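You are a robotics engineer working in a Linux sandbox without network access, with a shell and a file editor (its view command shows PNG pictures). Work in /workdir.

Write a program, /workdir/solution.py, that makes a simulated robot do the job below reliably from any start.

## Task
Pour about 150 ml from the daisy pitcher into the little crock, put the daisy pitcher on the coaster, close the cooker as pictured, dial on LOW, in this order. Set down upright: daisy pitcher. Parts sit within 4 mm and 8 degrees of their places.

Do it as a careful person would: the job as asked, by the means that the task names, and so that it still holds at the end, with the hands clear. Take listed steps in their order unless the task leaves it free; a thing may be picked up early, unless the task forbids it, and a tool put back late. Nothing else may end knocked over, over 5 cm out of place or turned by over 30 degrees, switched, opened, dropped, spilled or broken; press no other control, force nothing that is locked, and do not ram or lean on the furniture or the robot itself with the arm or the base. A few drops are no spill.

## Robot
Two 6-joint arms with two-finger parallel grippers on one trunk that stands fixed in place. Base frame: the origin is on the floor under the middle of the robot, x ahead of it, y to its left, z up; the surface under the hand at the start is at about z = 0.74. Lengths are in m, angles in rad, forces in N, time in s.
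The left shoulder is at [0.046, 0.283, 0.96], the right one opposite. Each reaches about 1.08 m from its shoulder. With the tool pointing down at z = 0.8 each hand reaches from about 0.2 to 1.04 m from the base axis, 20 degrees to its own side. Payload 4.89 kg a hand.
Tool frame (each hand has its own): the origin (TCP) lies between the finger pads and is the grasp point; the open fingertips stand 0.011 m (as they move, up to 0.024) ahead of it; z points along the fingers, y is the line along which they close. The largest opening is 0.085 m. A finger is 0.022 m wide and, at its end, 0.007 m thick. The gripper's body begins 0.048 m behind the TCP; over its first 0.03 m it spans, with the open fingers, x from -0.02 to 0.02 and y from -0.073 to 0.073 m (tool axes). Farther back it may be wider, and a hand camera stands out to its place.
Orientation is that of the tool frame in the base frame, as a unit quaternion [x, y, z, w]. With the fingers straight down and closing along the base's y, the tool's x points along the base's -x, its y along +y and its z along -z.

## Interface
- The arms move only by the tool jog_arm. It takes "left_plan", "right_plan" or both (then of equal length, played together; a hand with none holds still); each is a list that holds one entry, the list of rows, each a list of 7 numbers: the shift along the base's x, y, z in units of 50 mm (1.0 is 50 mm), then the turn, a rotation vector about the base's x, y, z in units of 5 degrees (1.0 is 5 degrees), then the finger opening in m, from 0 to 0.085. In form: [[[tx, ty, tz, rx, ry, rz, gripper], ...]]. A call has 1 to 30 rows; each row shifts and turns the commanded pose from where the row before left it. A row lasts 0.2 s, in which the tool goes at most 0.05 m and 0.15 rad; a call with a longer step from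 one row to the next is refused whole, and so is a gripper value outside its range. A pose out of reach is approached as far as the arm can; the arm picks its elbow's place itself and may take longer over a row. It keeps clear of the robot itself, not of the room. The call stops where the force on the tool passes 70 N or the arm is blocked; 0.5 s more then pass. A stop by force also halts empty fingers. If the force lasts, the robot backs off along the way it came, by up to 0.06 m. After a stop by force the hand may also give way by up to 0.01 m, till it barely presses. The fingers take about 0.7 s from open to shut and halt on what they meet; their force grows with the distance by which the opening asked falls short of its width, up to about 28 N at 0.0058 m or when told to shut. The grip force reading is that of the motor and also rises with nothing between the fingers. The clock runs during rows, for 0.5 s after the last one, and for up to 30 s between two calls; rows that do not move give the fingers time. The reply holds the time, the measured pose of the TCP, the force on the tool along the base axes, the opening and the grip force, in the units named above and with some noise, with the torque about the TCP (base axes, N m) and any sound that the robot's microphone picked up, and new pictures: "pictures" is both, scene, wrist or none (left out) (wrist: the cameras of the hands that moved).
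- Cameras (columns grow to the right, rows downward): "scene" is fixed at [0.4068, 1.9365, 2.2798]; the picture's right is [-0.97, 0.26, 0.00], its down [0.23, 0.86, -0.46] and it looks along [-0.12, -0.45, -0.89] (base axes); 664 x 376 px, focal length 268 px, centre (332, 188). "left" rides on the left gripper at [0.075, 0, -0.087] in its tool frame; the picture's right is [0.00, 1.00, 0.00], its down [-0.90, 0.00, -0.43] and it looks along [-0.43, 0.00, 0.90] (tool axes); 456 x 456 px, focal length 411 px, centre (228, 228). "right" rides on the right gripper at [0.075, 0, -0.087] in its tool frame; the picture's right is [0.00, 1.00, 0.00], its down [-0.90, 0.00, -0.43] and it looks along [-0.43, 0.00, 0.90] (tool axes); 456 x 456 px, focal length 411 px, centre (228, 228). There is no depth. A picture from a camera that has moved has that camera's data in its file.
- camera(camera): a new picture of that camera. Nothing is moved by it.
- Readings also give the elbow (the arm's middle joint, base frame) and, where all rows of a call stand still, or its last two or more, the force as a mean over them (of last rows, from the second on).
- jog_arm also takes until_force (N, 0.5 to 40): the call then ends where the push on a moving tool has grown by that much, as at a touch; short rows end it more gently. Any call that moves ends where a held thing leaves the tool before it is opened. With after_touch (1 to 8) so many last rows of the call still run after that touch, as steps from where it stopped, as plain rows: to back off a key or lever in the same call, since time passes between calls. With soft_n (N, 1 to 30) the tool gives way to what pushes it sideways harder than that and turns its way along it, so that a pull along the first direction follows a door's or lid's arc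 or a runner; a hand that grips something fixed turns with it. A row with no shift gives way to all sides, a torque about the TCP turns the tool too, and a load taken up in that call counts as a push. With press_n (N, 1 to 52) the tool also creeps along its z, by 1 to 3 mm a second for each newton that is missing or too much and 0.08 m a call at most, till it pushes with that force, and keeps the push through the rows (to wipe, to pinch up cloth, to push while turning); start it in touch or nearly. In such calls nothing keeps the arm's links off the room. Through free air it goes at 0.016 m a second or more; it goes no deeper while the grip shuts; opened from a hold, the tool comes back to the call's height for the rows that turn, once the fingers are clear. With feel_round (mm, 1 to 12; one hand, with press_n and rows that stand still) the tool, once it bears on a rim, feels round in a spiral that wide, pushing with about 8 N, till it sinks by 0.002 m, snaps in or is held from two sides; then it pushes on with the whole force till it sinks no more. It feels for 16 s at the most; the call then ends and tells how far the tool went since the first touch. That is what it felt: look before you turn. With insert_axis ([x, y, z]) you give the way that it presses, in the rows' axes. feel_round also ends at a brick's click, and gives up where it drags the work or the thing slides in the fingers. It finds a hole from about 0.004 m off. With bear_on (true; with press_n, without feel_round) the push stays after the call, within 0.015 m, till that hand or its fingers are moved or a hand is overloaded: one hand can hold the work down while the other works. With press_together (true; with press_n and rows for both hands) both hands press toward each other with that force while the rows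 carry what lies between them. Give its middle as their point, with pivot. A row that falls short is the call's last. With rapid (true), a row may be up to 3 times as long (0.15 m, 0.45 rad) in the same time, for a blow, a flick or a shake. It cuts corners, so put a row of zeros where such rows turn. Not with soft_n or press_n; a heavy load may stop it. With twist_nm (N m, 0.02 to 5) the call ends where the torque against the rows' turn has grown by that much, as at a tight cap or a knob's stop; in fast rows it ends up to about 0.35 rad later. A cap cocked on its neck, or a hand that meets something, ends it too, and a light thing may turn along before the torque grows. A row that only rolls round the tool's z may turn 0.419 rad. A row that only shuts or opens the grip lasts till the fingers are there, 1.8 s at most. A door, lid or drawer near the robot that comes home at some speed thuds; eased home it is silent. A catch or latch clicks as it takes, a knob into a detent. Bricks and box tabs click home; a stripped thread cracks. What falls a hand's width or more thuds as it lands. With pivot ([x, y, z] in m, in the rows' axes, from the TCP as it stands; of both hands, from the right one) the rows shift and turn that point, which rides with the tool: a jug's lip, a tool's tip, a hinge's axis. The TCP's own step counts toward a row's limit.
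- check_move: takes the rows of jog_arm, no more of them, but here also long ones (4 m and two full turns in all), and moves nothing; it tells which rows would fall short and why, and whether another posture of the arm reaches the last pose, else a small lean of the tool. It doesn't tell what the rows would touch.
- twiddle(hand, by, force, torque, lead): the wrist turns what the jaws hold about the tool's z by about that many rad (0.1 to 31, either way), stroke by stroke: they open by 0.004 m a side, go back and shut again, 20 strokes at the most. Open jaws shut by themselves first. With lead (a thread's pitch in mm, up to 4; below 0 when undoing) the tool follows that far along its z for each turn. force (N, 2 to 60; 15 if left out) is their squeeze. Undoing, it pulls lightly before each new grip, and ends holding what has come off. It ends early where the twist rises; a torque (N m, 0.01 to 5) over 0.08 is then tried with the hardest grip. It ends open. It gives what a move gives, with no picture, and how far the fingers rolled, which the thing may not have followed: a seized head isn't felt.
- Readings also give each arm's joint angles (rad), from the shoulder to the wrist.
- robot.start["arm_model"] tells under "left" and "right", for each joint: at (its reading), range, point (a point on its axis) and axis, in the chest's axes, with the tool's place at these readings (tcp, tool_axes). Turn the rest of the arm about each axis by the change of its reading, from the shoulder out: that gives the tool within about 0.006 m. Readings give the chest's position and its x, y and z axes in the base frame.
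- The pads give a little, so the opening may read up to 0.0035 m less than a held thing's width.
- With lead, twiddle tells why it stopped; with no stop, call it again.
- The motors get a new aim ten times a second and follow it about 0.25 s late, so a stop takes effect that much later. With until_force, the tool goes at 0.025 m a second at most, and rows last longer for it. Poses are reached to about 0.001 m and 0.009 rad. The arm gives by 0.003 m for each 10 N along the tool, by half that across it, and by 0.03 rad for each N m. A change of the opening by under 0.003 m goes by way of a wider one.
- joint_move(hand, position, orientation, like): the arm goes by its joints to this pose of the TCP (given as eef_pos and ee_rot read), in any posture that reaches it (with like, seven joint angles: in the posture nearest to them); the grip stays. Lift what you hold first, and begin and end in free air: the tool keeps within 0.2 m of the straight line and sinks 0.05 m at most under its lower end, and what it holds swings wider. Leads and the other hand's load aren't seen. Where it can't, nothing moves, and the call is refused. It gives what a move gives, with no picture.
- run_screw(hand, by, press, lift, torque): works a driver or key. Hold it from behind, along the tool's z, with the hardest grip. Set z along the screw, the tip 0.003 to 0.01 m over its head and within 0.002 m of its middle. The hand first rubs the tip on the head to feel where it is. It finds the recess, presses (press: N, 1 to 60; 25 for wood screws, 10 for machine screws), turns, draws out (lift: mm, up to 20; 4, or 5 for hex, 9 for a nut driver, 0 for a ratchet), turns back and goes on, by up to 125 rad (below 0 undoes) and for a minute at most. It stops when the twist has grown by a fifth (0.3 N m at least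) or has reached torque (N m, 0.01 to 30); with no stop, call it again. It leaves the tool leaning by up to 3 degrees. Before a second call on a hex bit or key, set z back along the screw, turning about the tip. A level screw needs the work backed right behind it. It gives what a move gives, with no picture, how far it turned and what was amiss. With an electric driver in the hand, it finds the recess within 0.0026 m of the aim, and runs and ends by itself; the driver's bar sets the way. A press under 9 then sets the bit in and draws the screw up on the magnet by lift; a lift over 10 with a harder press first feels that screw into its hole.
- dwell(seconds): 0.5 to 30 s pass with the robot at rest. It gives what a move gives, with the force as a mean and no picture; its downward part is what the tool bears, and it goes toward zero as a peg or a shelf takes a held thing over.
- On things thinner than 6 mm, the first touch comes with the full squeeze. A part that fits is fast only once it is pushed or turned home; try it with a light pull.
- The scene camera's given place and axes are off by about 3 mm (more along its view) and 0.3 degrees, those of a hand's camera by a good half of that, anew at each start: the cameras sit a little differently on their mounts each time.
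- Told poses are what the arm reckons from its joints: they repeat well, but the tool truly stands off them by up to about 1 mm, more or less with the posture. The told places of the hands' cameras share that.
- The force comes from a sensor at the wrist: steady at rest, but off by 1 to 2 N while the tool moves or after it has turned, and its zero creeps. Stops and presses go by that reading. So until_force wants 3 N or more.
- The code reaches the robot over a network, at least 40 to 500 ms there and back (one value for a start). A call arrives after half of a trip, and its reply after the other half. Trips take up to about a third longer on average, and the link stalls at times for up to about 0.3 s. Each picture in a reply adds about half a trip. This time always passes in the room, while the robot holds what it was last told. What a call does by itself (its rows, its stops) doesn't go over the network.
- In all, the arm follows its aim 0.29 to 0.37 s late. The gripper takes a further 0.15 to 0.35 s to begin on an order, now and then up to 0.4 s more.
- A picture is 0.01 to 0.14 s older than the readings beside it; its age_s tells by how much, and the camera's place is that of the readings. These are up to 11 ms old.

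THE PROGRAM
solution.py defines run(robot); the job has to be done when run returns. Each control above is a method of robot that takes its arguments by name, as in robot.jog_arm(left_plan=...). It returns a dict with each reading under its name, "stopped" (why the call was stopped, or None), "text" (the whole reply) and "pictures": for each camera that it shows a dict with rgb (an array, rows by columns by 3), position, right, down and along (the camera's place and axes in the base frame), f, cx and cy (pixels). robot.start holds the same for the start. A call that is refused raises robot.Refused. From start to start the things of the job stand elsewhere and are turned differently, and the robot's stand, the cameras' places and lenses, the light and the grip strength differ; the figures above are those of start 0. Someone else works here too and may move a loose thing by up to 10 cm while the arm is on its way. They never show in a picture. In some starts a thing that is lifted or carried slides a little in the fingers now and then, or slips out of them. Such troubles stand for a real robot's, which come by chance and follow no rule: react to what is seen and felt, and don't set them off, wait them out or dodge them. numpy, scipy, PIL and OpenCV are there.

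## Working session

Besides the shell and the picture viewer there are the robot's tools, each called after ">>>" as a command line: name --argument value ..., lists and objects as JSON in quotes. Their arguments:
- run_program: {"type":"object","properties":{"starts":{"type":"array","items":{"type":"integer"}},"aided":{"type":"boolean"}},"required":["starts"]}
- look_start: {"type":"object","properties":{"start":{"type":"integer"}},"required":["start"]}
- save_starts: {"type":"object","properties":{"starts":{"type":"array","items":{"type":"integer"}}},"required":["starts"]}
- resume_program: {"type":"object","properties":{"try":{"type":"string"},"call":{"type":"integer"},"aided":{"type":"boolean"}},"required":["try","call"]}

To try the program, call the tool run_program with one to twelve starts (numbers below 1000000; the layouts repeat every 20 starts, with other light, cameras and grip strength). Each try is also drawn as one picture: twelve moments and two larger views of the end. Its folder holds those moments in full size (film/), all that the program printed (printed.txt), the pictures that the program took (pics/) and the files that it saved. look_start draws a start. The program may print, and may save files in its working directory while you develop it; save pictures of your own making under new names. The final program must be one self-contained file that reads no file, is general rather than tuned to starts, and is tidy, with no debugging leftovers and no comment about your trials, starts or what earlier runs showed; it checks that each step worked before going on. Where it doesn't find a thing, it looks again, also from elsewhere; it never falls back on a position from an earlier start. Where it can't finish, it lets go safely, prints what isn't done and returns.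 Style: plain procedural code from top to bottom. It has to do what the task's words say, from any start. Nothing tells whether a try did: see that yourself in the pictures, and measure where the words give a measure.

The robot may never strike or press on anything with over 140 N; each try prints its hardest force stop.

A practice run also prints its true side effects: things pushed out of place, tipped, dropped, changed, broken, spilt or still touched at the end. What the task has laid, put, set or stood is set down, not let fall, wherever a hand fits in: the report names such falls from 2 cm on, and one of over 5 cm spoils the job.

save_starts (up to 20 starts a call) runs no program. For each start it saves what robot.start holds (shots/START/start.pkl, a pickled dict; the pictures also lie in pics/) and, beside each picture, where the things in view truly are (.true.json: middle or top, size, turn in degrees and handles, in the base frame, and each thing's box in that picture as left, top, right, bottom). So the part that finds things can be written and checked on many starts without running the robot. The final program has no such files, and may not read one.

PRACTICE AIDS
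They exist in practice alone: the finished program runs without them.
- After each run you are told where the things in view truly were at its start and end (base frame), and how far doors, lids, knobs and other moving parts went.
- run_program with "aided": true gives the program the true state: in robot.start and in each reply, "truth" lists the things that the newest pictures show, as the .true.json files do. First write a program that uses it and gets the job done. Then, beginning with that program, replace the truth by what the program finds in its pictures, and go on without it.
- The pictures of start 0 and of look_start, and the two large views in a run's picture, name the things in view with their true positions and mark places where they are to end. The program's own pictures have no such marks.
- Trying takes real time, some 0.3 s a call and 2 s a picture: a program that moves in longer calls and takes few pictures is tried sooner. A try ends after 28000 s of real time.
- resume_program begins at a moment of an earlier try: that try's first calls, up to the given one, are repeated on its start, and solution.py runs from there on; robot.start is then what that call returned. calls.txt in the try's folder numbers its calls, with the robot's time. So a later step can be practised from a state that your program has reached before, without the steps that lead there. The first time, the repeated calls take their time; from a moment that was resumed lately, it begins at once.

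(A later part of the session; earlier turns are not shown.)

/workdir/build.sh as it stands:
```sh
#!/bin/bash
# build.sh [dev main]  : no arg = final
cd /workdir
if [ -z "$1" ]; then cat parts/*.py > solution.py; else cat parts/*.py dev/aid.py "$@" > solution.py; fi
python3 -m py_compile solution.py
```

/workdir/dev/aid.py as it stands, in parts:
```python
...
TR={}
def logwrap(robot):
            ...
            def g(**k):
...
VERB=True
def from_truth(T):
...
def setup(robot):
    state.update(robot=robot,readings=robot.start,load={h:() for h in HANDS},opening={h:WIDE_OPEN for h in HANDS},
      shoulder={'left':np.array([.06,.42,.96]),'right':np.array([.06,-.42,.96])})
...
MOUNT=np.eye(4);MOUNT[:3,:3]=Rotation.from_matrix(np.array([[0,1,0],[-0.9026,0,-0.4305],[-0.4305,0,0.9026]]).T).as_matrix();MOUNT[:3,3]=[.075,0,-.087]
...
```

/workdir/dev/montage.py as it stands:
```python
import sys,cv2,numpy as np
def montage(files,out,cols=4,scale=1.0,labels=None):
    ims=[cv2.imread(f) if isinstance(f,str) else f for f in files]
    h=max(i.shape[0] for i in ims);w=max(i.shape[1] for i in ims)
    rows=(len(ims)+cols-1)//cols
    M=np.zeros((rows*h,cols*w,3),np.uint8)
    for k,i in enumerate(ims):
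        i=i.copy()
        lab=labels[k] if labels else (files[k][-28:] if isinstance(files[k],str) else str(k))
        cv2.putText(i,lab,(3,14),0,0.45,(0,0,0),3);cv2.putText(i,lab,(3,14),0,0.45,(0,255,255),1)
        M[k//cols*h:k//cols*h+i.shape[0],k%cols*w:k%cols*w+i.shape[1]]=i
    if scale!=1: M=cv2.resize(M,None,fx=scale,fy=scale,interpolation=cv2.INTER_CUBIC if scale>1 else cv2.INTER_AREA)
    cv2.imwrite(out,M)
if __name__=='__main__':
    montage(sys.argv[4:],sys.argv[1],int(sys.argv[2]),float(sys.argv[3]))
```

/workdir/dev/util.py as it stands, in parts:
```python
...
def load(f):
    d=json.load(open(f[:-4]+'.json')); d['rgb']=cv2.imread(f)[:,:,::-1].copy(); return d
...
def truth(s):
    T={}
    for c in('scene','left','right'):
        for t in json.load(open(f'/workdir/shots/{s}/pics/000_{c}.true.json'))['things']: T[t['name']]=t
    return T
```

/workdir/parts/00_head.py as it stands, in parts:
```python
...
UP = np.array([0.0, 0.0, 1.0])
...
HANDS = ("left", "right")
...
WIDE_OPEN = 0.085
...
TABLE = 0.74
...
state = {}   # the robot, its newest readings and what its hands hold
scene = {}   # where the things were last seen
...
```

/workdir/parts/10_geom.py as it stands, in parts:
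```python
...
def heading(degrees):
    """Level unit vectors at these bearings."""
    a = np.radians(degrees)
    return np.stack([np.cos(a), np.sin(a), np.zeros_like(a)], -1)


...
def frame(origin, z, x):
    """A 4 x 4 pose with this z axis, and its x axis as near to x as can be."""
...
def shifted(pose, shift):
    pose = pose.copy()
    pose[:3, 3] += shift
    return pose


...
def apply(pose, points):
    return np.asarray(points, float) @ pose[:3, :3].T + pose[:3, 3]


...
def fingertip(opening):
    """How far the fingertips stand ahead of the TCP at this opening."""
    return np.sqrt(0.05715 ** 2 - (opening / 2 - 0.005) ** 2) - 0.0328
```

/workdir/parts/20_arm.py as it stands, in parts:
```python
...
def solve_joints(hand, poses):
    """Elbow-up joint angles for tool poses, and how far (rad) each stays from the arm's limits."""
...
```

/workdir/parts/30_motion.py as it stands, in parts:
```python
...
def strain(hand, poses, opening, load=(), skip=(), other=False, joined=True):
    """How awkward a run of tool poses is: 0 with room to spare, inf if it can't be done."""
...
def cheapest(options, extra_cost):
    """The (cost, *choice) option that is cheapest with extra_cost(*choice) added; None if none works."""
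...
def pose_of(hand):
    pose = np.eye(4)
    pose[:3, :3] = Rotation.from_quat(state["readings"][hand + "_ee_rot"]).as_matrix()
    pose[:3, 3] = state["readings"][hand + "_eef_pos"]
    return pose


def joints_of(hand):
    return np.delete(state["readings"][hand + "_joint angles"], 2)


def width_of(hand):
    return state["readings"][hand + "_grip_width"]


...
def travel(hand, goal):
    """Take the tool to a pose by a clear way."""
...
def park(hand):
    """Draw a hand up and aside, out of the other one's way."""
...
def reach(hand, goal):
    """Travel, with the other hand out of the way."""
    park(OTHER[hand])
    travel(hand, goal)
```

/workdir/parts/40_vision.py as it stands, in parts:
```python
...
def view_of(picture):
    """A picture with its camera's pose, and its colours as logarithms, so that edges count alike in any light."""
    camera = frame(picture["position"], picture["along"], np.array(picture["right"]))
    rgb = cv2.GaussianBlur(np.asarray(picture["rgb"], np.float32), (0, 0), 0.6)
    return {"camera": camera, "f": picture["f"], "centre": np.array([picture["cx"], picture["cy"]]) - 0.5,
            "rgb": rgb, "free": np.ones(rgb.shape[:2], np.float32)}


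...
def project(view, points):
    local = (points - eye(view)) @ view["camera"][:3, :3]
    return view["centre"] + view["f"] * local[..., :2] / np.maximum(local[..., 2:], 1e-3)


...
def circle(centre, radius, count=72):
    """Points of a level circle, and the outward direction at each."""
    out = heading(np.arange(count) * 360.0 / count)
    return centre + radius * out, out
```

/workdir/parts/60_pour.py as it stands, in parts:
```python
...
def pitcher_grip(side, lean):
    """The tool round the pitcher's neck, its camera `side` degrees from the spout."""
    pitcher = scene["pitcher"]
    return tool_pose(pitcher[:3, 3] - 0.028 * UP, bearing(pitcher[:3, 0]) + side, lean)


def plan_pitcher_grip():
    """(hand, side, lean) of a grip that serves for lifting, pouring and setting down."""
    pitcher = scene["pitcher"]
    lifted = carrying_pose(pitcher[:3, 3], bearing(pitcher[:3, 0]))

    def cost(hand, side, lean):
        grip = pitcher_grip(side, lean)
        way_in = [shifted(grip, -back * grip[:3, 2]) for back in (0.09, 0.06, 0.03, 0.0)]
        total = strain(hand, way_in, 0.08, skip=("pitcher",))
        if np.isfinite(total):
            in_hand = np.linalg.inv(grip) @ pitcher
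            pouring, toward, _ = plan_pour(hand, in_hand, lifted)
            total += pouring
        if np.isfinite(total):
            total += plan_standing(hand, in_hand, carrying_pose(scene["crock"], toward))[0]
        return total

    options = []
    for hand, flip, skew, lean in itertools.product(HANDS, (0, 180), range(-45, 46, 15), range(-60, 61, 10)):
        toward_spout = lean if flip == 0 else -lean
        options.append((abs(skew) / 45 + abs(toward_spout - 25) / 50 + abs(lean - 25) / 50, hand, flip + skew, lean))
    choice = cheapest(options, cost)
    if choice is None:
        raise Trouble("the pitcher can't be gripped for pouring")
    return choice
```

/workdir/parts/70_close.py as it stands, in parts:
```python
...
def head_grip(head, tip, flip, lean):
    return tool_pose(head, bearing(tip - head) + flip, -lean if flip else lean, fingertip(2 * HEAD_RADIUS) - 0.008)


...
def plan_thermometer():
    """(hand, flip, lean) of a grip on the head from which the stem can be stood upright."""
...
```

```bash
cd /workdir && cat dev/m1.py dev/m2.py dev/m3.py dev/m4.py dev/m5.py dev/util.py dev/show.py dev/plantest.py
```

```text
def run(robot):
    robot=logwrap(robot);setup(robot);from_truth(TR)
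    h,side,lean=plan_pitcher_grip();P=scene['pitcher'];grip=pitcher_grip(side,lean);o=OTHER[h]
    reach(h,shifted(grip,-.09*grip[:3,2]));snap(h)
    go(h,grip);settle(h,grip);set_grip(h,0);snap(h)
    ih=np.linalg.inv(pose_of(h))@P;tt=np.linalg.inv(ih);del scene['pitcher'];state['load'][h]=carried(ih,PITCHER_BALLS)
    up=carrying_pose(P[:3,3],bearing(P[:3,0]))
    go(h,up@tt,.02,rest=4);snap(h)
    _,tw,ex=plan_pour(h,ih,up)
    over=carrying_pose(scene['crock'],tw)
    play(h,upright_way(h,ih,up,over))
    dview(o,scene['crock'],tw+90,45,.3)
    go(h,pouring_pose(tw,0,ex)@tt)
    last=0
    for t in (30,45,55,65,72,77):
        play(h,[pouring_pose(tw,a,ex)@tt for a in np.arange(last+1,t+.1,1.0)],rest=12);last=t
        snap(h);snap(o);print(t,force_of(h),TR['daisy pitcher'],TR['little crock'])
    play(h,[pouring_pose(tw,a,ex)@tt for a in np.linspace(last,0,22)],rest=5);snap(h);snap(o);print(force_of(h))
    park(o)
    _,sp=plan_standing(h,ih,over)
    go(h,over@tt)
    play(h,upright_way(h,ih,over,carrying_pose(scene['coaster'],sp)))
    down=frame(scene["coaster"] + PITCHER_HEIGHT * UP, UP, heading(sp))@tt
    go(h,shifted(down,.012*UP));go(h,shifted(down,-.006*UP),.002,until_force=5);print(down[:3,3])
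    set_grip(h,.085);go(h,shifted(down,-.09*down[:3,2]));snap(h)
    dview(h,scene['crock'],135,60,.25)
def show(n): t=TR[n];print('   TRUE',n,t.get('centre'),t.get('yaw'),t.get('tilt'),t.get('now'))
def run(robot):
    robot=logwrap(robot);setup(robot);from_truth(TR)
    h,take,lay,flip=plan_seal();o=OTHER[h];print(h,take,lay,flip)
    g=seal_grip(scene['seal'],take,flip)
    state['opening'][h]=.009
    t=tool_pose(scene['seal'],take+flip)
    reach(h,shifted(t,.06*UP));go(h,shifted(t,.012*UP));go(h,shifted(t,-.003*UP),.001,until_force=4);print('board touch',pose_of(h)[2,3]-.75)
    state['opening'][h]=.03
    go(h,shifted(t,.06*UP));go(h,shifted(g,.02*UP));go(h,g);settle(h,g);set_grip(h,0);del scene['seal'];snap(h)
    go(h,shifted(g,.14*UP));snap(h);show('lid seal')
    p=seal_grip(at_height(scene["crock"], FLANGE_TOP + SEAL_THICKNESS),lay,flip)
    go(h,shifted(p,.04*UP));go(h,shifted(p,.008*UP));settle(h,shifted(p,.008*UP));snap(h);show('lid seal')
    go(h,shifted(p,-.004*UP),.001,until_force=4);print(p[:3,3]);show('lid seal');set_grip(h,.025);go(h,shifted(p,.1*UP));snap(h);show('lid seal')
    dview(h,scene['crock'],180,85,.24)
    h,take,lay,lean=plan_lid();g=knob_grip(scene['lid'],take,lean);state['opening'][h]=.06
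    reach(h,shifted(g,.06*UP));snap(h);go(h,g);settle(h,g);set_grip(h,0);del scene['lid']
    go(h,shifted(g,.15*UP));snap(h);p=knob_grip(at_height(scene['crock'],KNOB_SEATED),lay,lean)
    go(h,shifted(p,.05*UP));go(h,shifted(p,.012*UP));settle(h,shifted(p,.012*UP));go(h,shifted(p,-.01*UP),.002,until_force=6);print(p[:3,3])
    set_grip(h,.06);go(h,shifted(p,.06*UP));snap(h);show('little cooker lid');show('lid seal')
    scene['lid']=np.array(TR['little cooker lid']['centre'])+.025*UP
    for h,out in (('right',scene['front']+90),('left',scene['front']-90)):
        side=out if h=='right' else out+180
        f=lambda a,al=.04,ow=0:tool_pose(clip_point(out,a,al,ow),side,0,fingertip(.022)-.007)
        state['opening'][h]=.045
        reach(h,shifted(f(70),.07*UP));snap(h);go(h,f(70));set_grip(h,.019)
        for a0 in (70,50,30,20,10):
            play(h,[f(a) for a in np.linspace(a0,a0-(20 if a0>30 else 10),5)[1:]]);show(h+' lid clip')
        set_grip(h,.045);go(h,shifted(f(0),.08*UP));snap(h);show(h+' lid clip');show('little crock')
    h,flip,lean=plan_thermometer();print(h,flip,lean);o=OTHER[h];head,tip=scene['thermometer'];g=head_grip(head,tip,flip,lean)
    state['opening'][h]=.05
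    reach(h,shifted(g,.1*UP));snap(h);go(h,g);settle(h,g);set_grip(h,0);del scene['thermometer']
    ih=np.linalg.inv(pose_of(h))@thermometer_pose(head,tip);state['load'][h]=carried(ih,PROBE_BALLS)
    go(h,shifted(g,.1*UP));snap(h);show('dial thermometer')
    _,turn=plan_insertion(h,ih);p=frame(scene["lid"] + HEAD_THICKNESS / 2 * UP, UP, heading(turn))@np.linalg.inv(ih)
    travel(h,shifted(p,.14*UP));go(h,shifted(p,.112*UP));snap(h);dview(o,scene['lid']+.04*UP,100,20,.22);show('dial thermometer')
    go(h,shifted(p,-.005*UP),.004,until_force=5);print(p[:3,3]);snap(o);set_grip(h,.055);go(h,shifted(pose_of(h),-.06*p[:3,2]));snap(o);show('dial thermometer')
    park(h);h='left';D=at_height(scene['crock'],DIAL_TOP)+DIAL_OUT*heading(scene['front'])
    g=tool_pose(D+.003*UP,scene['front']+180,50,fingertip(.01)-.008);state['opening'][h]=.03
    print([strain(h,[turned(g,UP,-a,D)],.02,skip=('dial',)) for a in (0,30,60,90)],solve_joints(h,[turned(g,UP,-a,D) for a in (0,45,90)]))
    g=tool_pose(D+.003*UP,scene['front'],-45,fingertip(.01)-.008)
    print(clearance(h,solve_joints(h,[turned(g,UP,-a,D) for a in (0,30,60,90)])[0],.02,skip=('dial',)))
    reach(h,shifted(g,-.08*g[:3,2]));snap(h);go(h,g);set_grip(h,0)
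    for a in (20,45,70,90):
        play(h,[turned(g,UP,-b,D) for b in np.linspace(a-20,a,4)]);show('little cooker dial')
    set_grip(h,.022);g=pose_of(h);go(h,shifted(g,-.04*g[:3,2]));snap(h);show('little cooker dial')
    dview(h,scene['lid'],135,70,.24)
def show(n): t=TR[n];print('   TRUE',n,t.get('centre'),t.get('yaw'),t.get('tilt'),t.get('now'))
def run(robot):
    global VERB
    robot=logwrap(robot);setup(robot);TR['dial thermometer']={'centre':[0.554,-0.424,0.755],'yaw':-123.,'tilt':76};from_truth(TR);del scene['seal'];del scene['pitcher']
    VERB=False
    for h,out in (('right',scene['front']+90),('left',scene['front']-90)):
        hinge=clip_point(out,0,0);ax=heading(out+90)
        state['opening'][h]=.04
        for k,(a0,steps,l0) in enumerate([(70,(40,20,12,8,4,0,-3),35)] if h=='right' else [(70,(35,),0),(35,(10,0,-3),0)]):
            g=tool_pose(clip_point(out,a0,.045,.001),out if h=='right' else out+180,-l0 if h=='right' else l0,fingertip(.024)-.008)
            if k==0: reach(h,shifted(g,-.06*g[:3,2]))
            go(h,g);set_grip(h,.02);last=a0
            for a in steps:
                play(h,[turned(g,ax,b-a0,hinge) for b in np.linspace(last,a,2+(last-a)//6)[1:]]);last=a
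                print(a,TR[h+' lid clip']['now'],force_of(h),state['readings'][h+'_torque'],TR['little crock']['centre'])
            set_grip(h,.04);show(h+' lid clip')
        go(h,shifted(pose_of(h),.08*UP));snap(h);show(h+' lid clip');show('little crock')
    scene['lid']=np.array(TR['little cooker lid']['centre'])+.025*UP
    h,flip,lean=plan_thermometer();print(h,flip,lean);o=OTHER[h];head,tip=scene['thermometer'];g=head_grip(head,tip,flip,lean)
    state['opening'][h]=.05
    reach(h,shifted(g,.1*UP));go(h,g);set_grip(h,0);del scene['thermometer']
    ih=np.linalg.inv(pose_of(h))@thermometer_pose(head,tip);state['load'][h]=carried(ih,PROBE_BALLS)
    go(h,shifted(g,.1*UP));VERB=True
    _,turn=plan_insertion(h,ih);p=frame(scene["lid"] + HEAD_THICKNESS / 2 * UP, UP, heading(turn))@np.linalg.inv(ih)
    travel(h,shifted(p,.115*UP));show('dial thermometer')
    go(h,shifted(p,-.005*UP),.005,until_force=6);print(p[:3,3]);show('dial thermometer');set_grip(h,.055);go(h,shifted(pose_of(h),-.06*p[:3,2]));snap(h);show('dial thermometer')
    scene['crock']=at_height(TR['little crock']['centre'],CROCK_TOP);scene['front']=TR['little crock']['yaw']-90
    h='left';D=at_height(scene['crock'],DIAL_TOP)+DIAL_OUT*heading(scene['front'])
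    state['opening'][h]=.03
    g=tool_pose(D+.003*UP,scene['front'],-45,fingertip(.01)-.008)
    reach(h,shifted(g,-.06*g[:3,2]));go(h,g);set_grip(h,.006)
    for a in (30,60,90):
        play(h,[turned(g,UP,-b,D) for b in np.linspace(a-30,a,6)[1:]]);show('little cooker dial')
    set_grip(h,.022);g=pose_of(h);go(h,shifted(g,-.04*g[:3,2]));show('little cooker dial');show('little crock')
    state['opening'][h]=.085
    dview(h,scene['lid'],135,80,.22)
def run(robot):
    robot=logwrap(robot);setup(robot);TR['dial thermometer']={'centre':[0.554,-0.424,0.755],'yaw':-123.,'tilt':76};from_truth(TR);del scene['seal']
    h='right';f=scene['front'];D=at_height(scene['crock'],DIAL_TOP)+DIAL_OUT*heading(f);state['opening'][h]=.008
    def P(a,gap=0):
        corner=D+.0125*heading(f-a)+(.005+gap)*heading(f-a+90)
        return tool_pose(corner+.011*heading(f)+.011*heading(f+90)-.007*UP,f,0,fingertip(.008))
    travel(h,shifted(P(0,.005),.1*UP));go(h,P(0,.005));snap(h)
    for a0,a1 in ((0,15),(15,45),(45,75),(75,90)):
        play(h,[P(a) for a in np.linspace(a0,a1,4)]);print(TR['little cooker dial']['now'],TR['little crock']['centre'])
    snap(h);go(h,P(90,.004))
def vw(h,target,dist,els=(90,80,70,60),az0=None):
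    opts=[];q0=joints_of(h)
    for el in els:
        for az in (np.arange(0.,360,30) if el<90 else [0.]):
            n=heading(az)*np.cos(np.radians(el))+UP*np.sin(np.radians(el))
            for roll in np.arange(0.,360,30):
                p=frame(target+dist*n,-n,heading(roll))@np.linalg.inv(MOUNT)
                opts.append((abs(els[0]-el)/10+np.abs(solve_joints(h,p)[0][0]-q0).max(),p))
    ch=cheapest(opts,lambda p:strain(h,[p],WIDE_OPEN,other=True))
    if ch is None: print('no view');return
    travel(h,ch[0]);return snap(h)
def run(robot):
    global VERB;VERB=False
    robot=logwrap(robot);setup(robot)
    for h,pts in (('left',((.8,.3),(.5,.42))),('right',((.5,-.22),(.8,-.18)))):
        for x,y in pts:
            travel(h,frame(np.array([x,y,1.3]),-UP,heading(90.))@np.linalg.inv(MOUNT));snap(h)
    from_truth(TR)
    import json;json.dump(TR,open('truth.json','w'))
    park('left');h='right'
    th=sum(scene['thermometer'])/2
    vw(h,th,.27);vw(h,th,.25,(55,));vw(h,scene['seal'],.25);vw(h,scene['lid'],.24);vw(h,scene['crock'],.29)
    park(h);h='left'
    vw(h,scene['crock'],.29);vw(h,scene['pitcher'][:3,3],.2,(70,60,80,50));vw(h,scene['coaster'],.3)
import json,cv2,numpy as np,glob,pickle
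def load(f):
    d=json.load(open(f[:-4]+'.json')); d['rgb']=cv2.imread(f)[:,:,::-1].copy(); return d
def proj(p,X):
    d=np.asarray(X)-np.array(p['position']); z=d@np.array(p['along'])
    return np.stack([p['cx']+p['f']*(d@np.array(p['right']))/z-.5,p['cy']+p['f']*(d@np.array(p['down']))/z-.5],-1)
def hd(a): return np.array([np.cos(np.radians(a)),np.sin(np.radians(a)),0.])
UP=np.array([0,0,1.])
def rect(p,o,u,v,ur,vr,res=0.15,grid=10,gamma=1):
    a=np.arange(ur[0],ur[1],res);b=np.arange(vr[1],vr[0],-res)
    X=np.array(o)+(a[None,:,None]*np.array(u)+b[:,None,None]*np.array(v))/1000
    m=proj(p,X).astype(np.float32)
    im=cv2.remap(p['rgb'][:,:,::-1],m[...,0],m[...,1],cv2.INTER_CUBIC)
    im=(255*(im/255.)**gamma).astype(np.uint8)
    ov=im.copy()
    for x in range(int(np.ceil(ur[0]/grid))*grid,int(ur[1]),grid):
        c=int(round((x-ur[0])/res));cv2.line(ov,(c,0),(c,9999),(255,255,0),1)
    for y in range(int(np.ceil(vr[0]/grid))*grid,int(vr[1]),grid):
        c=int(round((vr[1]-y)/res));cv2.line(ov,(0,c),(9999,c),(255,255,0),1)
    im=cv2.addWeighted(im,.65,ov,.35,0)
    for x in range(int(np.ceil(ur[0]/grid))*grid,int(ur[1]),grid):
        cv2.putText(im,str(x),(int((x-ur[0])/res)+1,10),0,.35,(0,255,0),1)
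    for y in range(int(np.ceil(vr[0]/grid))*grid,int(vr[1]),grid):
        cv2.putText(im,str(y),(0,int((vr[1]-y)/res)-1),0,.35,(0,255,0),1)
    return im
def truth(s):
    T={}
    for c in('scene','left','right'):
        for t in json.load(open(f'/workdir/shots/{s}/pics/000_{c}.true.json'))['things']: T[t['name']]=t
    return T
import glob,cv2,sys,os
sys.path.insert(0,os.path.dirname(__file__))
from montage import montage
# usage: show.py run cam slice cols scale [flip] 
run=sys.argv[1]
run=sorted(glob.glob('/workdir/runs/*'))[-1] if run=='last' else sorted(glob.glob(f'/workdir/runs/{run}*'))[-1]
cam=sys.argv[2]
f=sorted(x for x in glob.glob(run+'/pics/*.png') if (cam=='w' and 'scene' not in x) or cam in os.path.basename(x))
sel=sys.argv[3]
if ':' in sel: f=eval('f['+sel+']')
else: f=[x for x in f if int(os.path.basename(x).split('_')[0]) in eval('['+sel+']')]
ims=[cv2.imread(x) for x in f]
if len(sys.argv)>6 and sys.argv[6]=='f': ims=[i[::-1,::-1] for i in ims]
montage(ims,'/workdir/view/a.png',int(sys.argv[4]),float(sys.argv[5]),[os.path.basename(x)[:-4] for x in f])
print(run,len(f))
import sys,glob;sys.path.insert(0,'dev')
import util
for f in sorted(glob.glob('parts/*.py'))+['dev/aid.py']: exec(open(f).read())
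for s in range(20):
    class R: start=pickle.load(open(f'shots/{s}/start.pkl','rb'))
    setup(R);scene.clear();from_truth(util.truth(s));t=time.time()
    try:
        h,side,lean=plan_pitcher_grip();P=scene['pitcher'];ih=np.linalg.inv(pitcher_grip(side,lean))@P
        print(s,h,side,lean,round(bearing(P[:3,0])),np.round(plan_pour(h,ih,carrying_pose(P[:3,3],bearing(P[:3,0]))),2),round(time.time()-t,1))
    except Trouble as e: print(s,e)
```

View /workdir/start0/pics/000_scene.png

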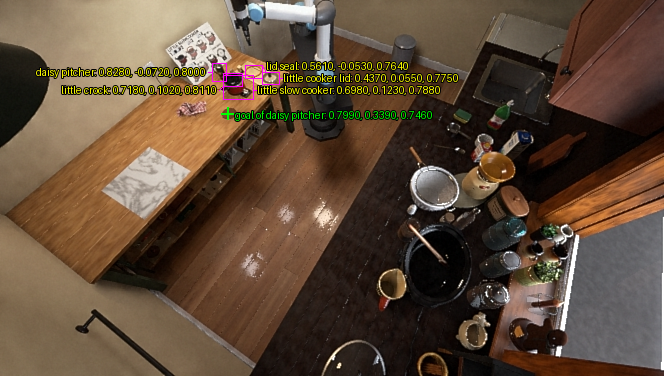

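```bash
cd /workdir && cat > /tmp/lay.py <<'E'
import sys;sys.path.insert(0,'dev')
import util,numpy as np,cv2,pickle
names=['little crock','daisy pitcher','coaster','lid seal','little cooker lid','dial thermometer','slow cooker leaflet']
allT=set()
for s in range(20):
    T=util.truth(s);allT|=set(T)
    o=[]
    for n in names:
        if n in T:
            c=T[n].get('centre',T[n].get('top'));o.append('%5.2f %5.2f %4d'%(c[0],c[1],T[n].get('yaw',0)))
        else:o.append('      -         ')
    print('%2d'%s,' | '.join(o))
print(allT)
from montage import montage
ims=[];lab=[]
for s in range(0,20):
    for c in('left','right'):
        ims.append(cv2.imread(f'shots/{s}/pics/000_{c}.png')[::-1,::-1]);lab.append(f'{s}{c[0]}')
montage(ims,'view/a.png',8,.5,lab)
E
python3 /tmp/lay.py
```

```text
 0  0.72  0.10 -135 |  0.83 -0.07  155 |  0.80  0.34   45 |  0.56 -0.05 -138 |  0.44  0.06 -134 |  0.69 -0.08   52 |       -         
 1  0.65 -0.11 -135 |  0.84 -0.08 -128 |  0.73  0.13 -135 |  0.46 -0.32 -135 |  0.35 -0.18 -145 |  0.55 -0.42 -123 |       -         
 2  0.48  0.38  -90 |  0.61  0.32   95 |  0.44  0.64 -136 |  0.50  0.13 -100 |  0.32  0.13  -95 |  0.66  0.18 -147 |       -         
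 3  0.68  0.07 -135 |  0.83  0.18 -137 |  0.76  0.30   45 |  0.52 -0.13 -135 |  0.38 -0.04  -53 |  0.68 -0.15   19 |  0.86 -0.28 -145
 4  0.65 -0.04 -135 |  0.80  0.12 -137 |  0.73  0.20 -135 |  0.47 -0.23 -134 |  0.36 -0.12  133 |  0.46  0.03  -74 |       -         
 5  0.68 -0.00 -135 |  0.81  0.10   64 |  0.76  0.23 -135 |  0.53 -0.19 -133 |  0.43 -0.02  156 |  0.76 -0.17  171 |       -         
 6  0.75  0.07 -135 |  0.90  0.17  154 |  0.83  0.30   45 |  0.61 -0.11 -138 |  0.47  0.01  135 |  0.66 -0.21  148 |       -         
 7  0.68  0.14 -135 |  0.85  0.26 -150 |  0.76  0.38   45 |  0.50 -0.06 -136 |  0.37  0.07  129 |  0.71 -0.03    1 |       -         
 8  0.65  0.03 -135 |  0.82  0.15 -153 |  0.73  0.27   45 |  0.49 -0.15 -133 |  0.32 -0.06  -38 |  0.44  0.07  144 |       -         
 9  0.72  0.03 -135 |  0.87  0.18 -121 |  0.80  0.27   45 |  0.55 -0.12 -133 |  0.45  0.02  -67 |  0.80 -0.16  -32 |       -         
10  0.79 -0.04 -135 |  0.94  0.10 -144 |  0.87  0.20   45 |  0.59 -0.22 -136 |  0.44 -0.12  -77 |  0.82 -0.21   18 |       -         
11  0.68 -0.00 -135 |  0.85  0.13 -125 |  0.76  0.23   45 |  0.51 -0.18 -135 |  0.39 -0.04  -29 |  0.70 -0.20  161 |  0.87 -0.31 -135
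12  0.79  0.03 -135 |  0.83 -0.15   -9 |  0.94  0.23   33 |  0.60 -0.16 -138 |  0.46 -0.06  -46 |  0.76 -0.23  118 |       -         
13  0.65 -0.11 -135 |  0.81  0.04 -159 |  0.73  0.13   45 |  0.50 -0.32 -129 |  0.38 -0.19 -148 |  0.68 -0.25  104 |  0.79 -0.44 -131
14  0.65  0.03 -135 |  0.85  0.23 -120 |  0.73  0.27   45 |  0.46 -0.14 -130 |  0.36  0.03  -49 |  0.67 -0.12   51 |       -         
15  0.82 -0.00 -135 |  1.01  0.04 -129 |  0.91  0.23   45 |  0.64 -0.18 -130 |  0.53 -0.09 -130 |  0.79 -0.23  120 |       -         
16  0.68  0.07 -135 |  0.86  0.17 -116 |  0.76  0.30   45 |  0.48 -0.11 -135 |  0.38 -0.01 -135 |  0.77 -0.13  -36 |       -         
17  0.54  0.03  -90 |  0.64  0.19 -111 |  0.42  0.26   90 |  0.52 -0.25  -90 |  0.34 -0.24   47 |  0.56 -0.05   87 |       -         
18  0.68 -0.00 -135 |  0.85  0.13 -160 |  0.76  0.23   45 |  0.51 -0.19 -146 |  0.40 -0.04  110 |  0.57 -0.32  -75 |       -         
19  0.65  0.03 -135 |  0.84  0.22 -131 |  0.73  0.27   45 |  0.47 -0.14 -138 |  0.36 -0.02 -126 |  0.72 -0.18  149 |       -         
{'little cooker dial', 'little cooker lid', 'dial thermometer', 'napkin', 'little crock', 'drying board', 'little slow cooker', 'daisy pitcher', 'coaster', 'slow cooker leaflet', 'lid seal', 'right lid clip', 'left lid clip'}
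```

View /workdir/view/a.png

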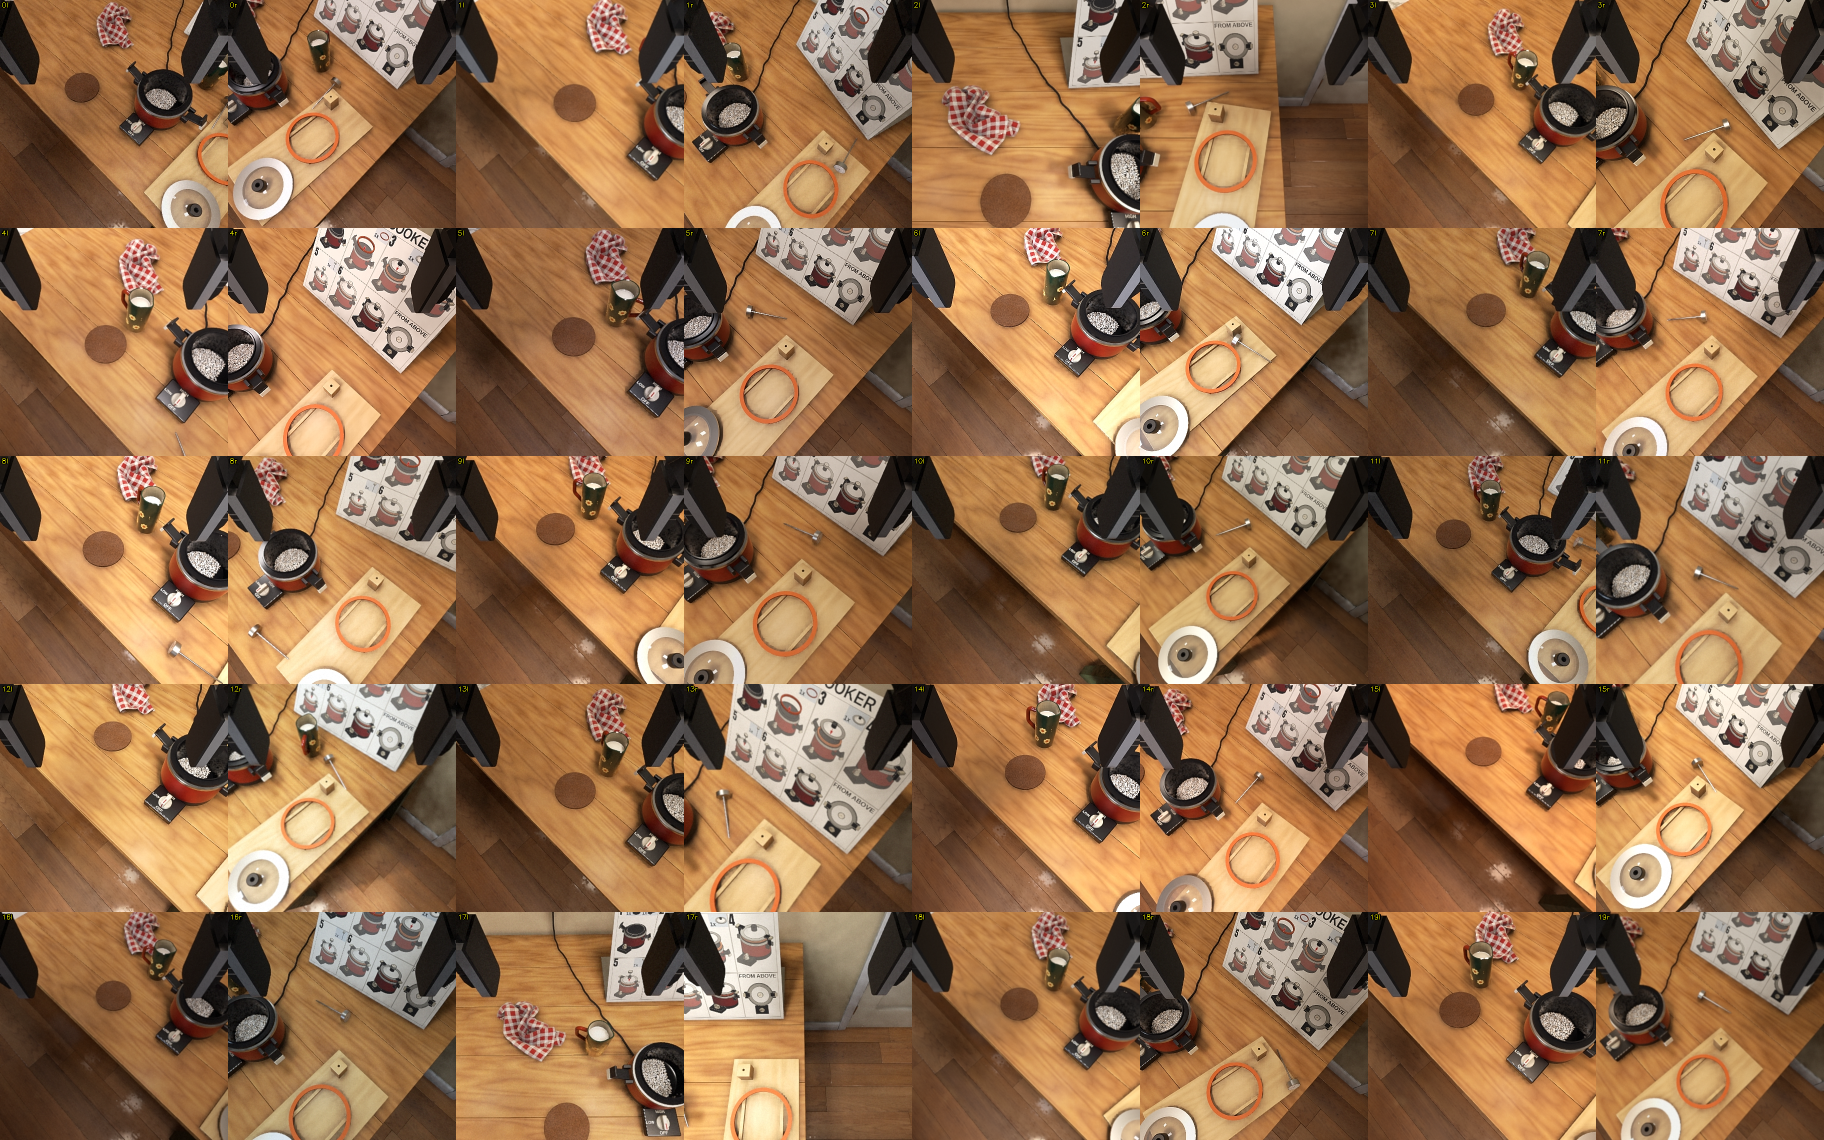

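```bash
cd /workdir && cat > dev/env.py <<'E'
import sys,glob,json,time,pickle;sys.path.insert(0,'/workdir/dev')
import util
from montage import montage
for f in sorted(glob.glob('/workdir/parts/*.py'))+['/workdir/dev/aid.py']: exec(compile(open(f).read(),f,'exec'))
np.set_printoptions(precision=4,suppress=True,linewidth=200)
def start(s):
    class R: start=pickle.load(open(f'/workdir/shots/{s}/start.pkl','rb'))
    setup(R);scene.clear();return R.start
E
cat > /tmp/f.py <<'E'
exec(open('/workdir/dev/env.py').read())
ims=[]
for s in range(20):
    S=start(s)
    for h in HANDS:
        p=S['pictures'][h];v=view_of(p);m=np.linalg.inv(pose_of(h))@v['camera']
        if s<4: print(s,h,m[:3,3],m[:3,2],m[:3,0],p['f'],p['cx'],p['rgb'].shape,[k for k in p if k not in('rgb','position','right','down','along','f','cx','cy')])
        if s in(4,12) and h=='left' or s==8 and h=='right':
            im=(255*(p['rgb'][::-1,::-1,::-1][:200]/255.)**.6).astype(np.uint8);im=cv2.resize(im,None,fx=3,fy=3,interpolation=cv2.INTER_CUBIC)
            w=width_of(h)/2;t=fingertip(2*w)
            for sy in(1,-1):
              for x,y,z in[(.011,w,t),(-.011,w,t),(.011,w+.007,t),(-.011,w+.007,t),(-.011,w,t-.0375),(.011,w,t-.0375)]:
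                q=455-project(v,apply(pose_of(h),[x,sy*y,z]));cv2.circle(im,tuple(int(c) for c in (q+.5)*3),2,(0,255,0),-1)
            ims.append(im)
cv2.imwrite('view/a.png',np.vstack(ims[:2]))
print(S['arm_model']['left'])
E
python3 /tmp/f.py
```

```text
0 left [ 0.0763  0.0003 -0.0869] [-0.4312 -0.0002  0.9022] [-0.0007  1.     -0.0001] 411.3 228.0 (456, 456, 3) ['age_s']
0 right [ 0.0759  0.0005 -0.0873] [-0.4313  0.0002  0.9022] [-0.0013  1.     -0.0008] 411.3 228.0 (456, 456, 3) ['age_s']
1 left [ 0.0753 -0.001  -0.0871] [-0.4312 -0.0014  0.9022] [-0.0011  1.      0.001 ] 411.3 228.0 (456, 456, 3) ['age_s']
1 right [ 0.0758 -0.0003 -0.0874] [-0.4315 -0.0018  0.9021] [-0.0007  1.      0.0016] 411.3 228.0 (456, 456, 3) ['age_s']
2 left [ 0.0753 -0.0008 -0.0873] [-0.4307 -0.0018  0.9025] [-0.0026  1.      0.0008] 411.3 228.0 (456, 456, 3) ['age_s']
2 right [ 0.0756 -0.0007 -0.0875] [-0.4307 -0.002   0.9025] [-0.0022  1.      0.0012] 411.3 228.0 (456, 456, 3) ['age_s']
3 left [ 0.0741  0.0007 -0.087 ] [-0.4301 -0.001   0.9028] [-0.0008  1.      0.0007] 411.3 228.0 (456, 456, 3) ['age_s']
3 right [ 0.074  -0.0003 -0.0876] [-0.4297 -0.0012  0.903 ] [0.0001 1.     0.0014] 411.3 228.0 (456, 456, 3) ['age_s']
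{'at': [0.16162, -0.00942, 0.0, 1.58546, 1.57603, 1.57027, 0.16214], 'range': [[-2.96706, 2.96706], [-1.65806, 1.95477], [0.0, 0.0], [0.03491, 2.86234], [-1.15192, 4.76475], [-2.96706, 2.96706], [-3.05433, 3.05433]], 'point': [[0.06, 0.42, 0.0], [0.0378, 0.2838, 0.0], [0.0378, 0.2838, 0.0], [0.0549, 0.4137, 0.425], [0.4418, 0.3507, 0.4229], [0.4214, 0.2253, 0.4229], [0.5201, 0.2092, 0.3229]], 'axis': [[0.0, 0.0, -1.0], [0.1608, 0.987, 0.0], [0.0, 0.0, 0.0], [0.1608, 0.987, 0.0], [-0.1608, -0.987, 0.0], [0.987, -0.1608, -0.0001], [0.0002, 0.0004, 1.0]], 'slides': [False, False, False, False, False, False, False], 'tcp': [0.5201, 0.2091, 0.1808], 'tool_axes': [[-1.0, -0.0006, 0.0002], [-0.0006, 1.0, -0.0004], [-0.0002, -0.0004, -1.0]]}
```

View /workdir/view/a.png

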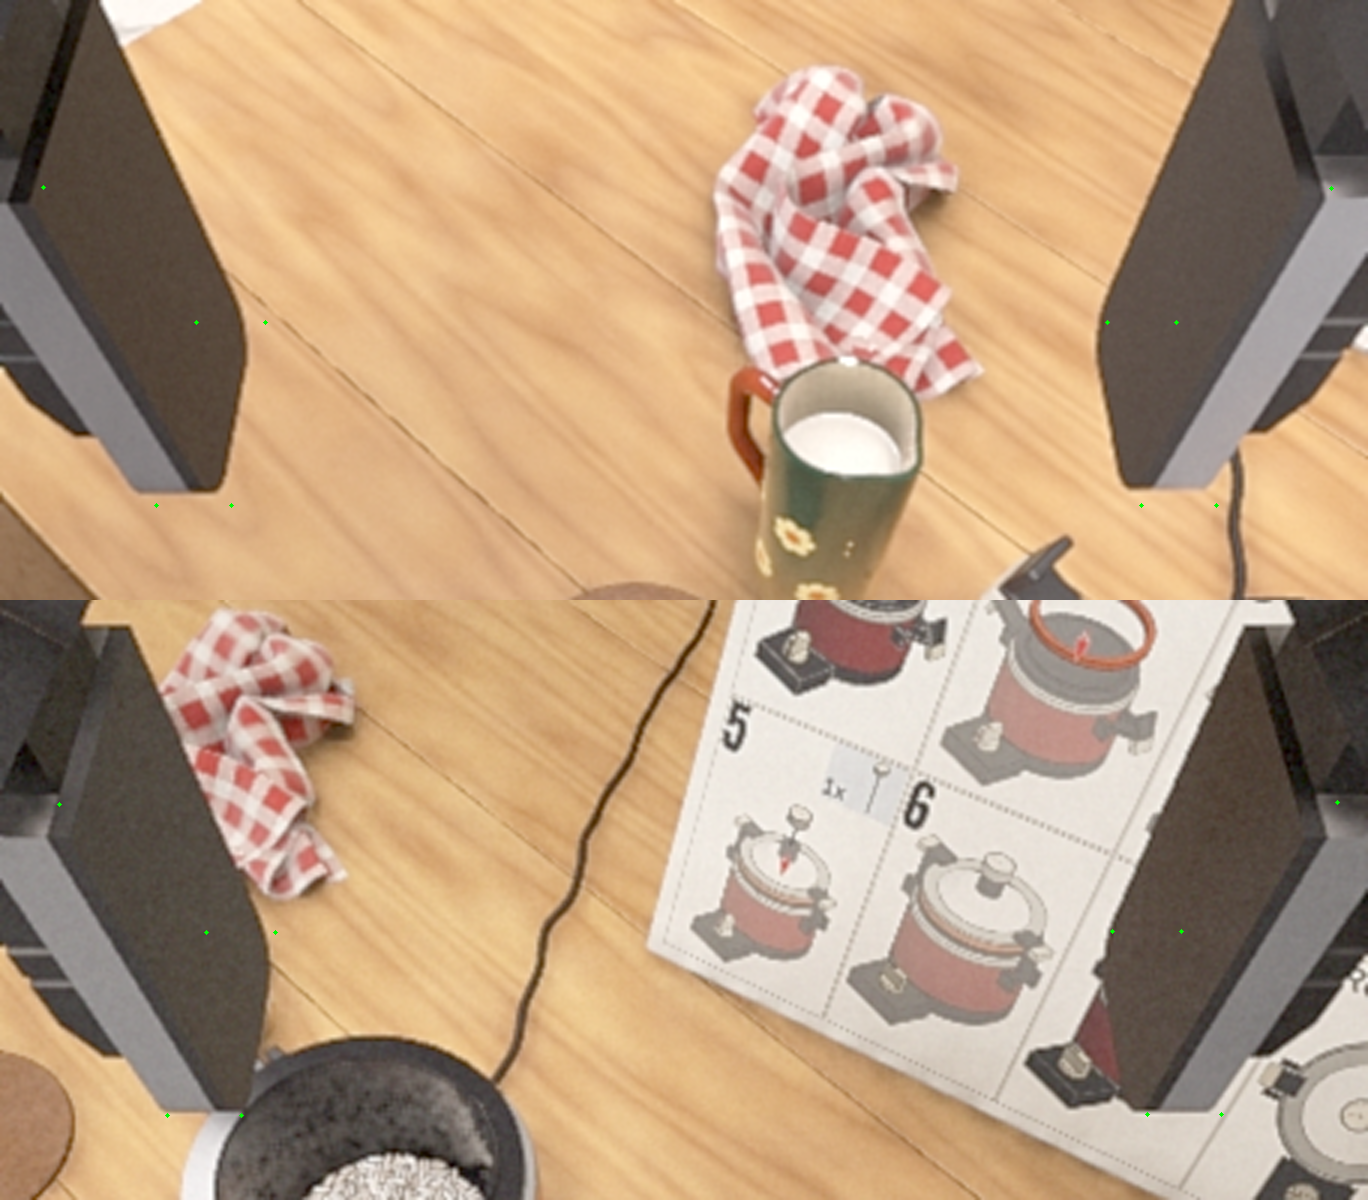

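```bash
cd /workdir && cat > /tmp/f.py <<'E'
exec(open('/workdir/dev/env.py').read())
rows=[]
for s in range(20):
    S=start(s);r=[]
    for h in HANDS:
        p=S['pictures'][h];v=view_of(p);m=np.linalg.inv(pose_of(h))@v['camera']
        im=(255*(p['rgb'][::-1,::-1,::-1]/255.)**.6).astype(np.uint8)
        r.append(np.hstack([im[90:180,20:110],im[90:180,346:436]]))
        print(s,h[0],np.round(m[:3,3]*1000,1),p['f'],width_of(h),end=' | ')
    print();rows.append(np.hstack(r))
montage(rows,'view/a.png',4,1,[str(i) for i in range(20)])
E
python3 /tmp/f.py; ls runs/009_start1/ runs/009_start1/pics | head -30; cat runs/009_start1/pics/*117_left.json; tail -5 runs/009_start1/calls.txt | cut -c1-400
```

```text
0 l [ 76.3   0.3 -86.9] 411.3 0.0853 | 0 r [ 75.9   0.5 -87.3] 411.3 0.0853 | 
1 l [ 75.3  -1.  -87.1] 411.3 0.0851 | 1 r [ 75.8  -0.3 -87.4] 411.3 0.0851 | 
2 l [ 75.3  -0.8 -87.3] 411.3 0.0853 | 2 r [ 75.6  -0.7 -87.5] 411.3 0.0853 | 
3 l [ 74.1   0.7 -87. ] 411.3 0.0852 | 3 r [ 74.   -0.3 -87.6] 411.3 0.0852 | 
4 l [ 75.7   0.2 -86.9] 411.3 0.0852 | 4 r [ 75.4   1.  -87.1] 411.3 0.0852 | 
5 l [ 75.1   0.3 -87.1] 411.3 0.0852 | 5 r [ 74.6   0.4 -87.4] 411.3 0.0852 | 
6 l [ 74.5  -0.9 -87. ] 411.3 0.0853 | 6 r [ 74.9  -1.  -87.4] 411.3 0.0853 | 
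7 l [ 74.4  -1.  -86.9] 411.3 0.0853 | 7 r [ 75.1  -0.7 -87.7] 411.3 0.0853 | 
8 l [ 75.5   1.  -86.9] 411.3 0.0852 | 8 r [ 75.2   0.9 -87.8] 411.3 0.0852 | 
9 l [ 73.8   0.1 -87.2] 411.3 0.0853 | 9 r [ 74.6  -0.3 -87.7] 411.3 0.0853 | 
10 l [ 75.3   0.7 -87.2] 411.3 0.0852 | 10 r [ 75.1   0.7 -87.5] 411.3 0.0852 | 
11 l [ 74.2   0.  -86.8] 411.3 0.0851 | 11 r [ 74.1  -0.8 -87.2] 411.3 0.0851 | 
12 l [ 74.1   0.1 -86.9] 411.3 0.0852 | 12 r [ 74.   -0.5 -87.4] 411.3 0.0852 | 
13 l [ 74.4   0.3 -87.3] 411.3 0.0851 | 13 r [ 74.6  -0.2 -87.4] 411.3 0.0851 | 
14 l [ 74.5   0.5 -87.1] 411.3 0.0852 | 14 r [ 74.5   0.3 -87.2] 411.3 0.0852 | 
15 l [ 74.4   0.2 -87. ] 411.3 0.0852 | 15 r [ 74.2  -0.1 -87.5] 411.3 0.0852 | 
16 l [ 76.4   0.2 -86.8] 411.3 0.0852 | 16 r [ 75.7   1.  -87.5] 411.3 0.0852 | 
17 l [ 74.4  -0.3 -87.2] 411.3 0.0851 | 17 r [ 74.5  -0.7 -87.5] 411.3 0.0851 | 
18 l [ 75.5  -0.6 -87. ] 411.3 0.0853 | 18 r [ 75.7  -0.4 -87.5] 411.3 0.0853 | 
19 l [ 76.1   0.1 -87.3] 411.3 0.0853 | 19 r [ 76.    0.5 -87.7] 411.3 0.0853 | 
runs/009_start1/:
calls.txt
film
film.png
pics
printed.txt
solution.py

runs/009_start1/pics:
050_right.json
050_right.png
067_right.json
067_right.png
086_left.json
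086_left.png
103_right.json
103_right.png
117_left.json
117_left.png
{"position": [0.6198, -0.0843, 1.1128], "right": [0.9556, -0.2525, 0.152], "down": [-0.2676, -0.9595, 0.0883], "along": [0.1234, -0.125, -0.9845], "f": 411.3, "cx": 228.0, "cy": 228.0, "age_s": 0.133}84 183.3 s jog_arm
85 186.2 s jog_arm
86 187.4 s jog_arm
87 193.2 s jog_arm
88 193.4 s camera
```

View /workdir/view/a.png

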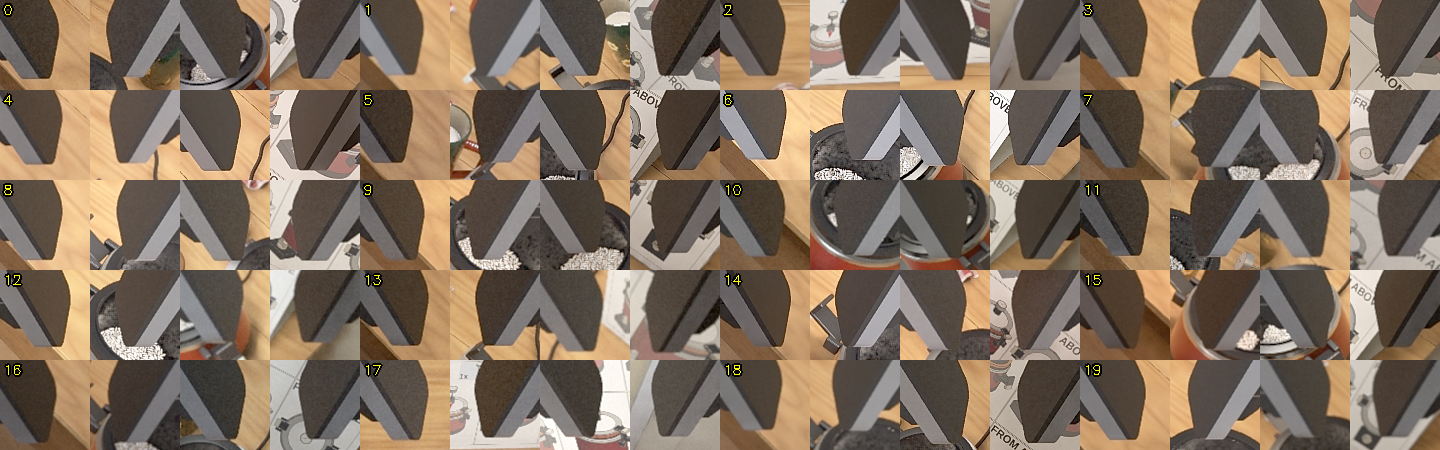

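```bash
cd /workdir && python3 - <<'E'
import re
p='parts/60_pour.py';s=open(p).read()
s=s.replace("range(-45, 46, 15), range(-60, 61, 10))","range(-60, 61, 15), range(-60, 71, 10))")
open(p,'w').write(s)
E
python3 dev/plantest.py
cat > dev/m5.py <<'E'
DATA=[]
def shot(h,label):
    r=state['robot'].camera(camera=h)
    DATA.append(dict(label=label,hand=h,pic=r['pictures'][h],readings={k:v for k,v in state['readings'].items() if k not in('pictures','truth')},truth=dict(TR),keys=list(r)))
def vw(h,target,dist,label,els=(90,80,70,60,50),low=0):
    opts=[];q0=joints_of(h)
    for el in els:
        for az in (np.arange(0.,360,30) if el<90 else [0.]):
            n=heading(az)*np.cos(np.radians(el))+UP*np.sin(np.radians(el))
            for roll in np.arange(0.,360,30):
                p=frame(target+dist*n,-n,heading(roll))@np.linalg.inv(MOUNT)
                if p[2,3]>low: opts.append((abs(els[0]-el)/10+np.abs(solve_joints(h,p)[0][0]-q0).max(),p))
    ch=cheapest(opts,lambda p:strain(h,[p],WIDE_OPEN,other=True))
    if ch is None: print('no view',label);return
    state['opening'][h]=WIDE_OPEN
    travel(h,ch[0]);shot(h,label)
def run(robot):
    global VERB;VERB=False
    robot=logwrap(robot);setup(robot)
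    try:
        for h in HANDS: DATA.append(dict(label='start',hand=h,pic=robot.start['pictures'][h],readings={k:v for k,v in robot.start.items() if k not in('pictures','truth')},truth=dict(TR)))
        for h,x,y in (('right',.68,-.25),('left',.75,.15)):
            vw(h,np.array([x,y,TABLE]),.56,'survey',low=1.12)
        from_truth(TR)
        park('right');h='left'
        vw(h,scene['crock'],.29,'crock');vw(h,scene['coaster'],.3,'coaster');vw(h,scene['pitcher'][:3,3],.2,'pitcher')
        h,side,lean=plan_pitcher_grip();g=pitcher_grip(side,lean)
        reach(h,shifted(g,-.09*g[:3,2]));shot(h,'pitcher_off')
        park('left');h='right'
        vw(h,scene['crock'],.29,'crock');vw(h,scene['seal'],.28,'seal');vw(h,scene['lid'],.24,'lid')
        vw(h,sum(scene['thermometer'])/2,.27,'thermometer')
        h,flip,lean=plan_thermometer();g=head_grip(*scene['thermometer'],flip,lean)
        reach(h,shifted(g,.1*UP));shot(h,'thermometer_off')
    except Trouble as e: print(e)
    finally: pickle.dump(DATA,open('data.pkl','wb'))
E
./build.sh dev/m5.py
```

```text
0 left 210 10 155 [4.98e+00 5.50e+01 2.00e-02] 4.8
1 left 30 30 -128 [ 1.35e+00 -1.68e+02  2.00e-02] 5.3
2 left 30 30 95 [1.07e+00 5.50e+01 2.00e-02] 4.8
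3 left 0 20 -137 [ 1.16e+00 -1.77e+02  2.00e-02] 1.7
4 left 0 20 -137 [ 1.16e+00 -9.70e+01  2.00e-02] 2.4
5 left -15 20 64 [1.09e+00 1.04e+02 2.00e-02] 2.9
6 left 225 0 154 [1.60e+00 1.74e+02 2.00e-02] 1.2
7 left 15 20 -150 [ 1.09e+00 -1.90e+02  2.00e-02] 2.2
8 left 15 20 -153 [ 9.90e-01 -1.73e+02  2.00e-02] 2.0
9 left 15 30 -121 [ 9.60e-01 -1.01e+02  2.00e-02] 1.9
10 the pitcher can't be gripped for pouring
11 left 15 30 -125 [ 9.60e-01 -1.05e+02  2.00e-02] 2.0
12 left 0 30 -9 [2.12e+00 7.10e+01 2.00e-02] 4.9
13 left 30 20 -159 [ 1.10e+00 -1.59e+02  2.00e-02] 3.9
14 left 0 30 -120 [ 9.3e-01 -1.0e+02  2.0e-02] 1.1
15 the pitcher can't be gripped for pouring
16 left 0 30 -116 [ 9.6e-01 -9.6e+01  2.0e-02] 1.8
17 left 0 30 -111 [ 9.80e-01 -1.31e+02  2.00e-02] 2.2
18 left 30 20 -160 [ 1.26e+00 -1.80e+02  2.00e-02] 3.2
19 left 0 20 -131 [ 1.15e+00 -9.10e+01  2.00e-02] 2.2
```

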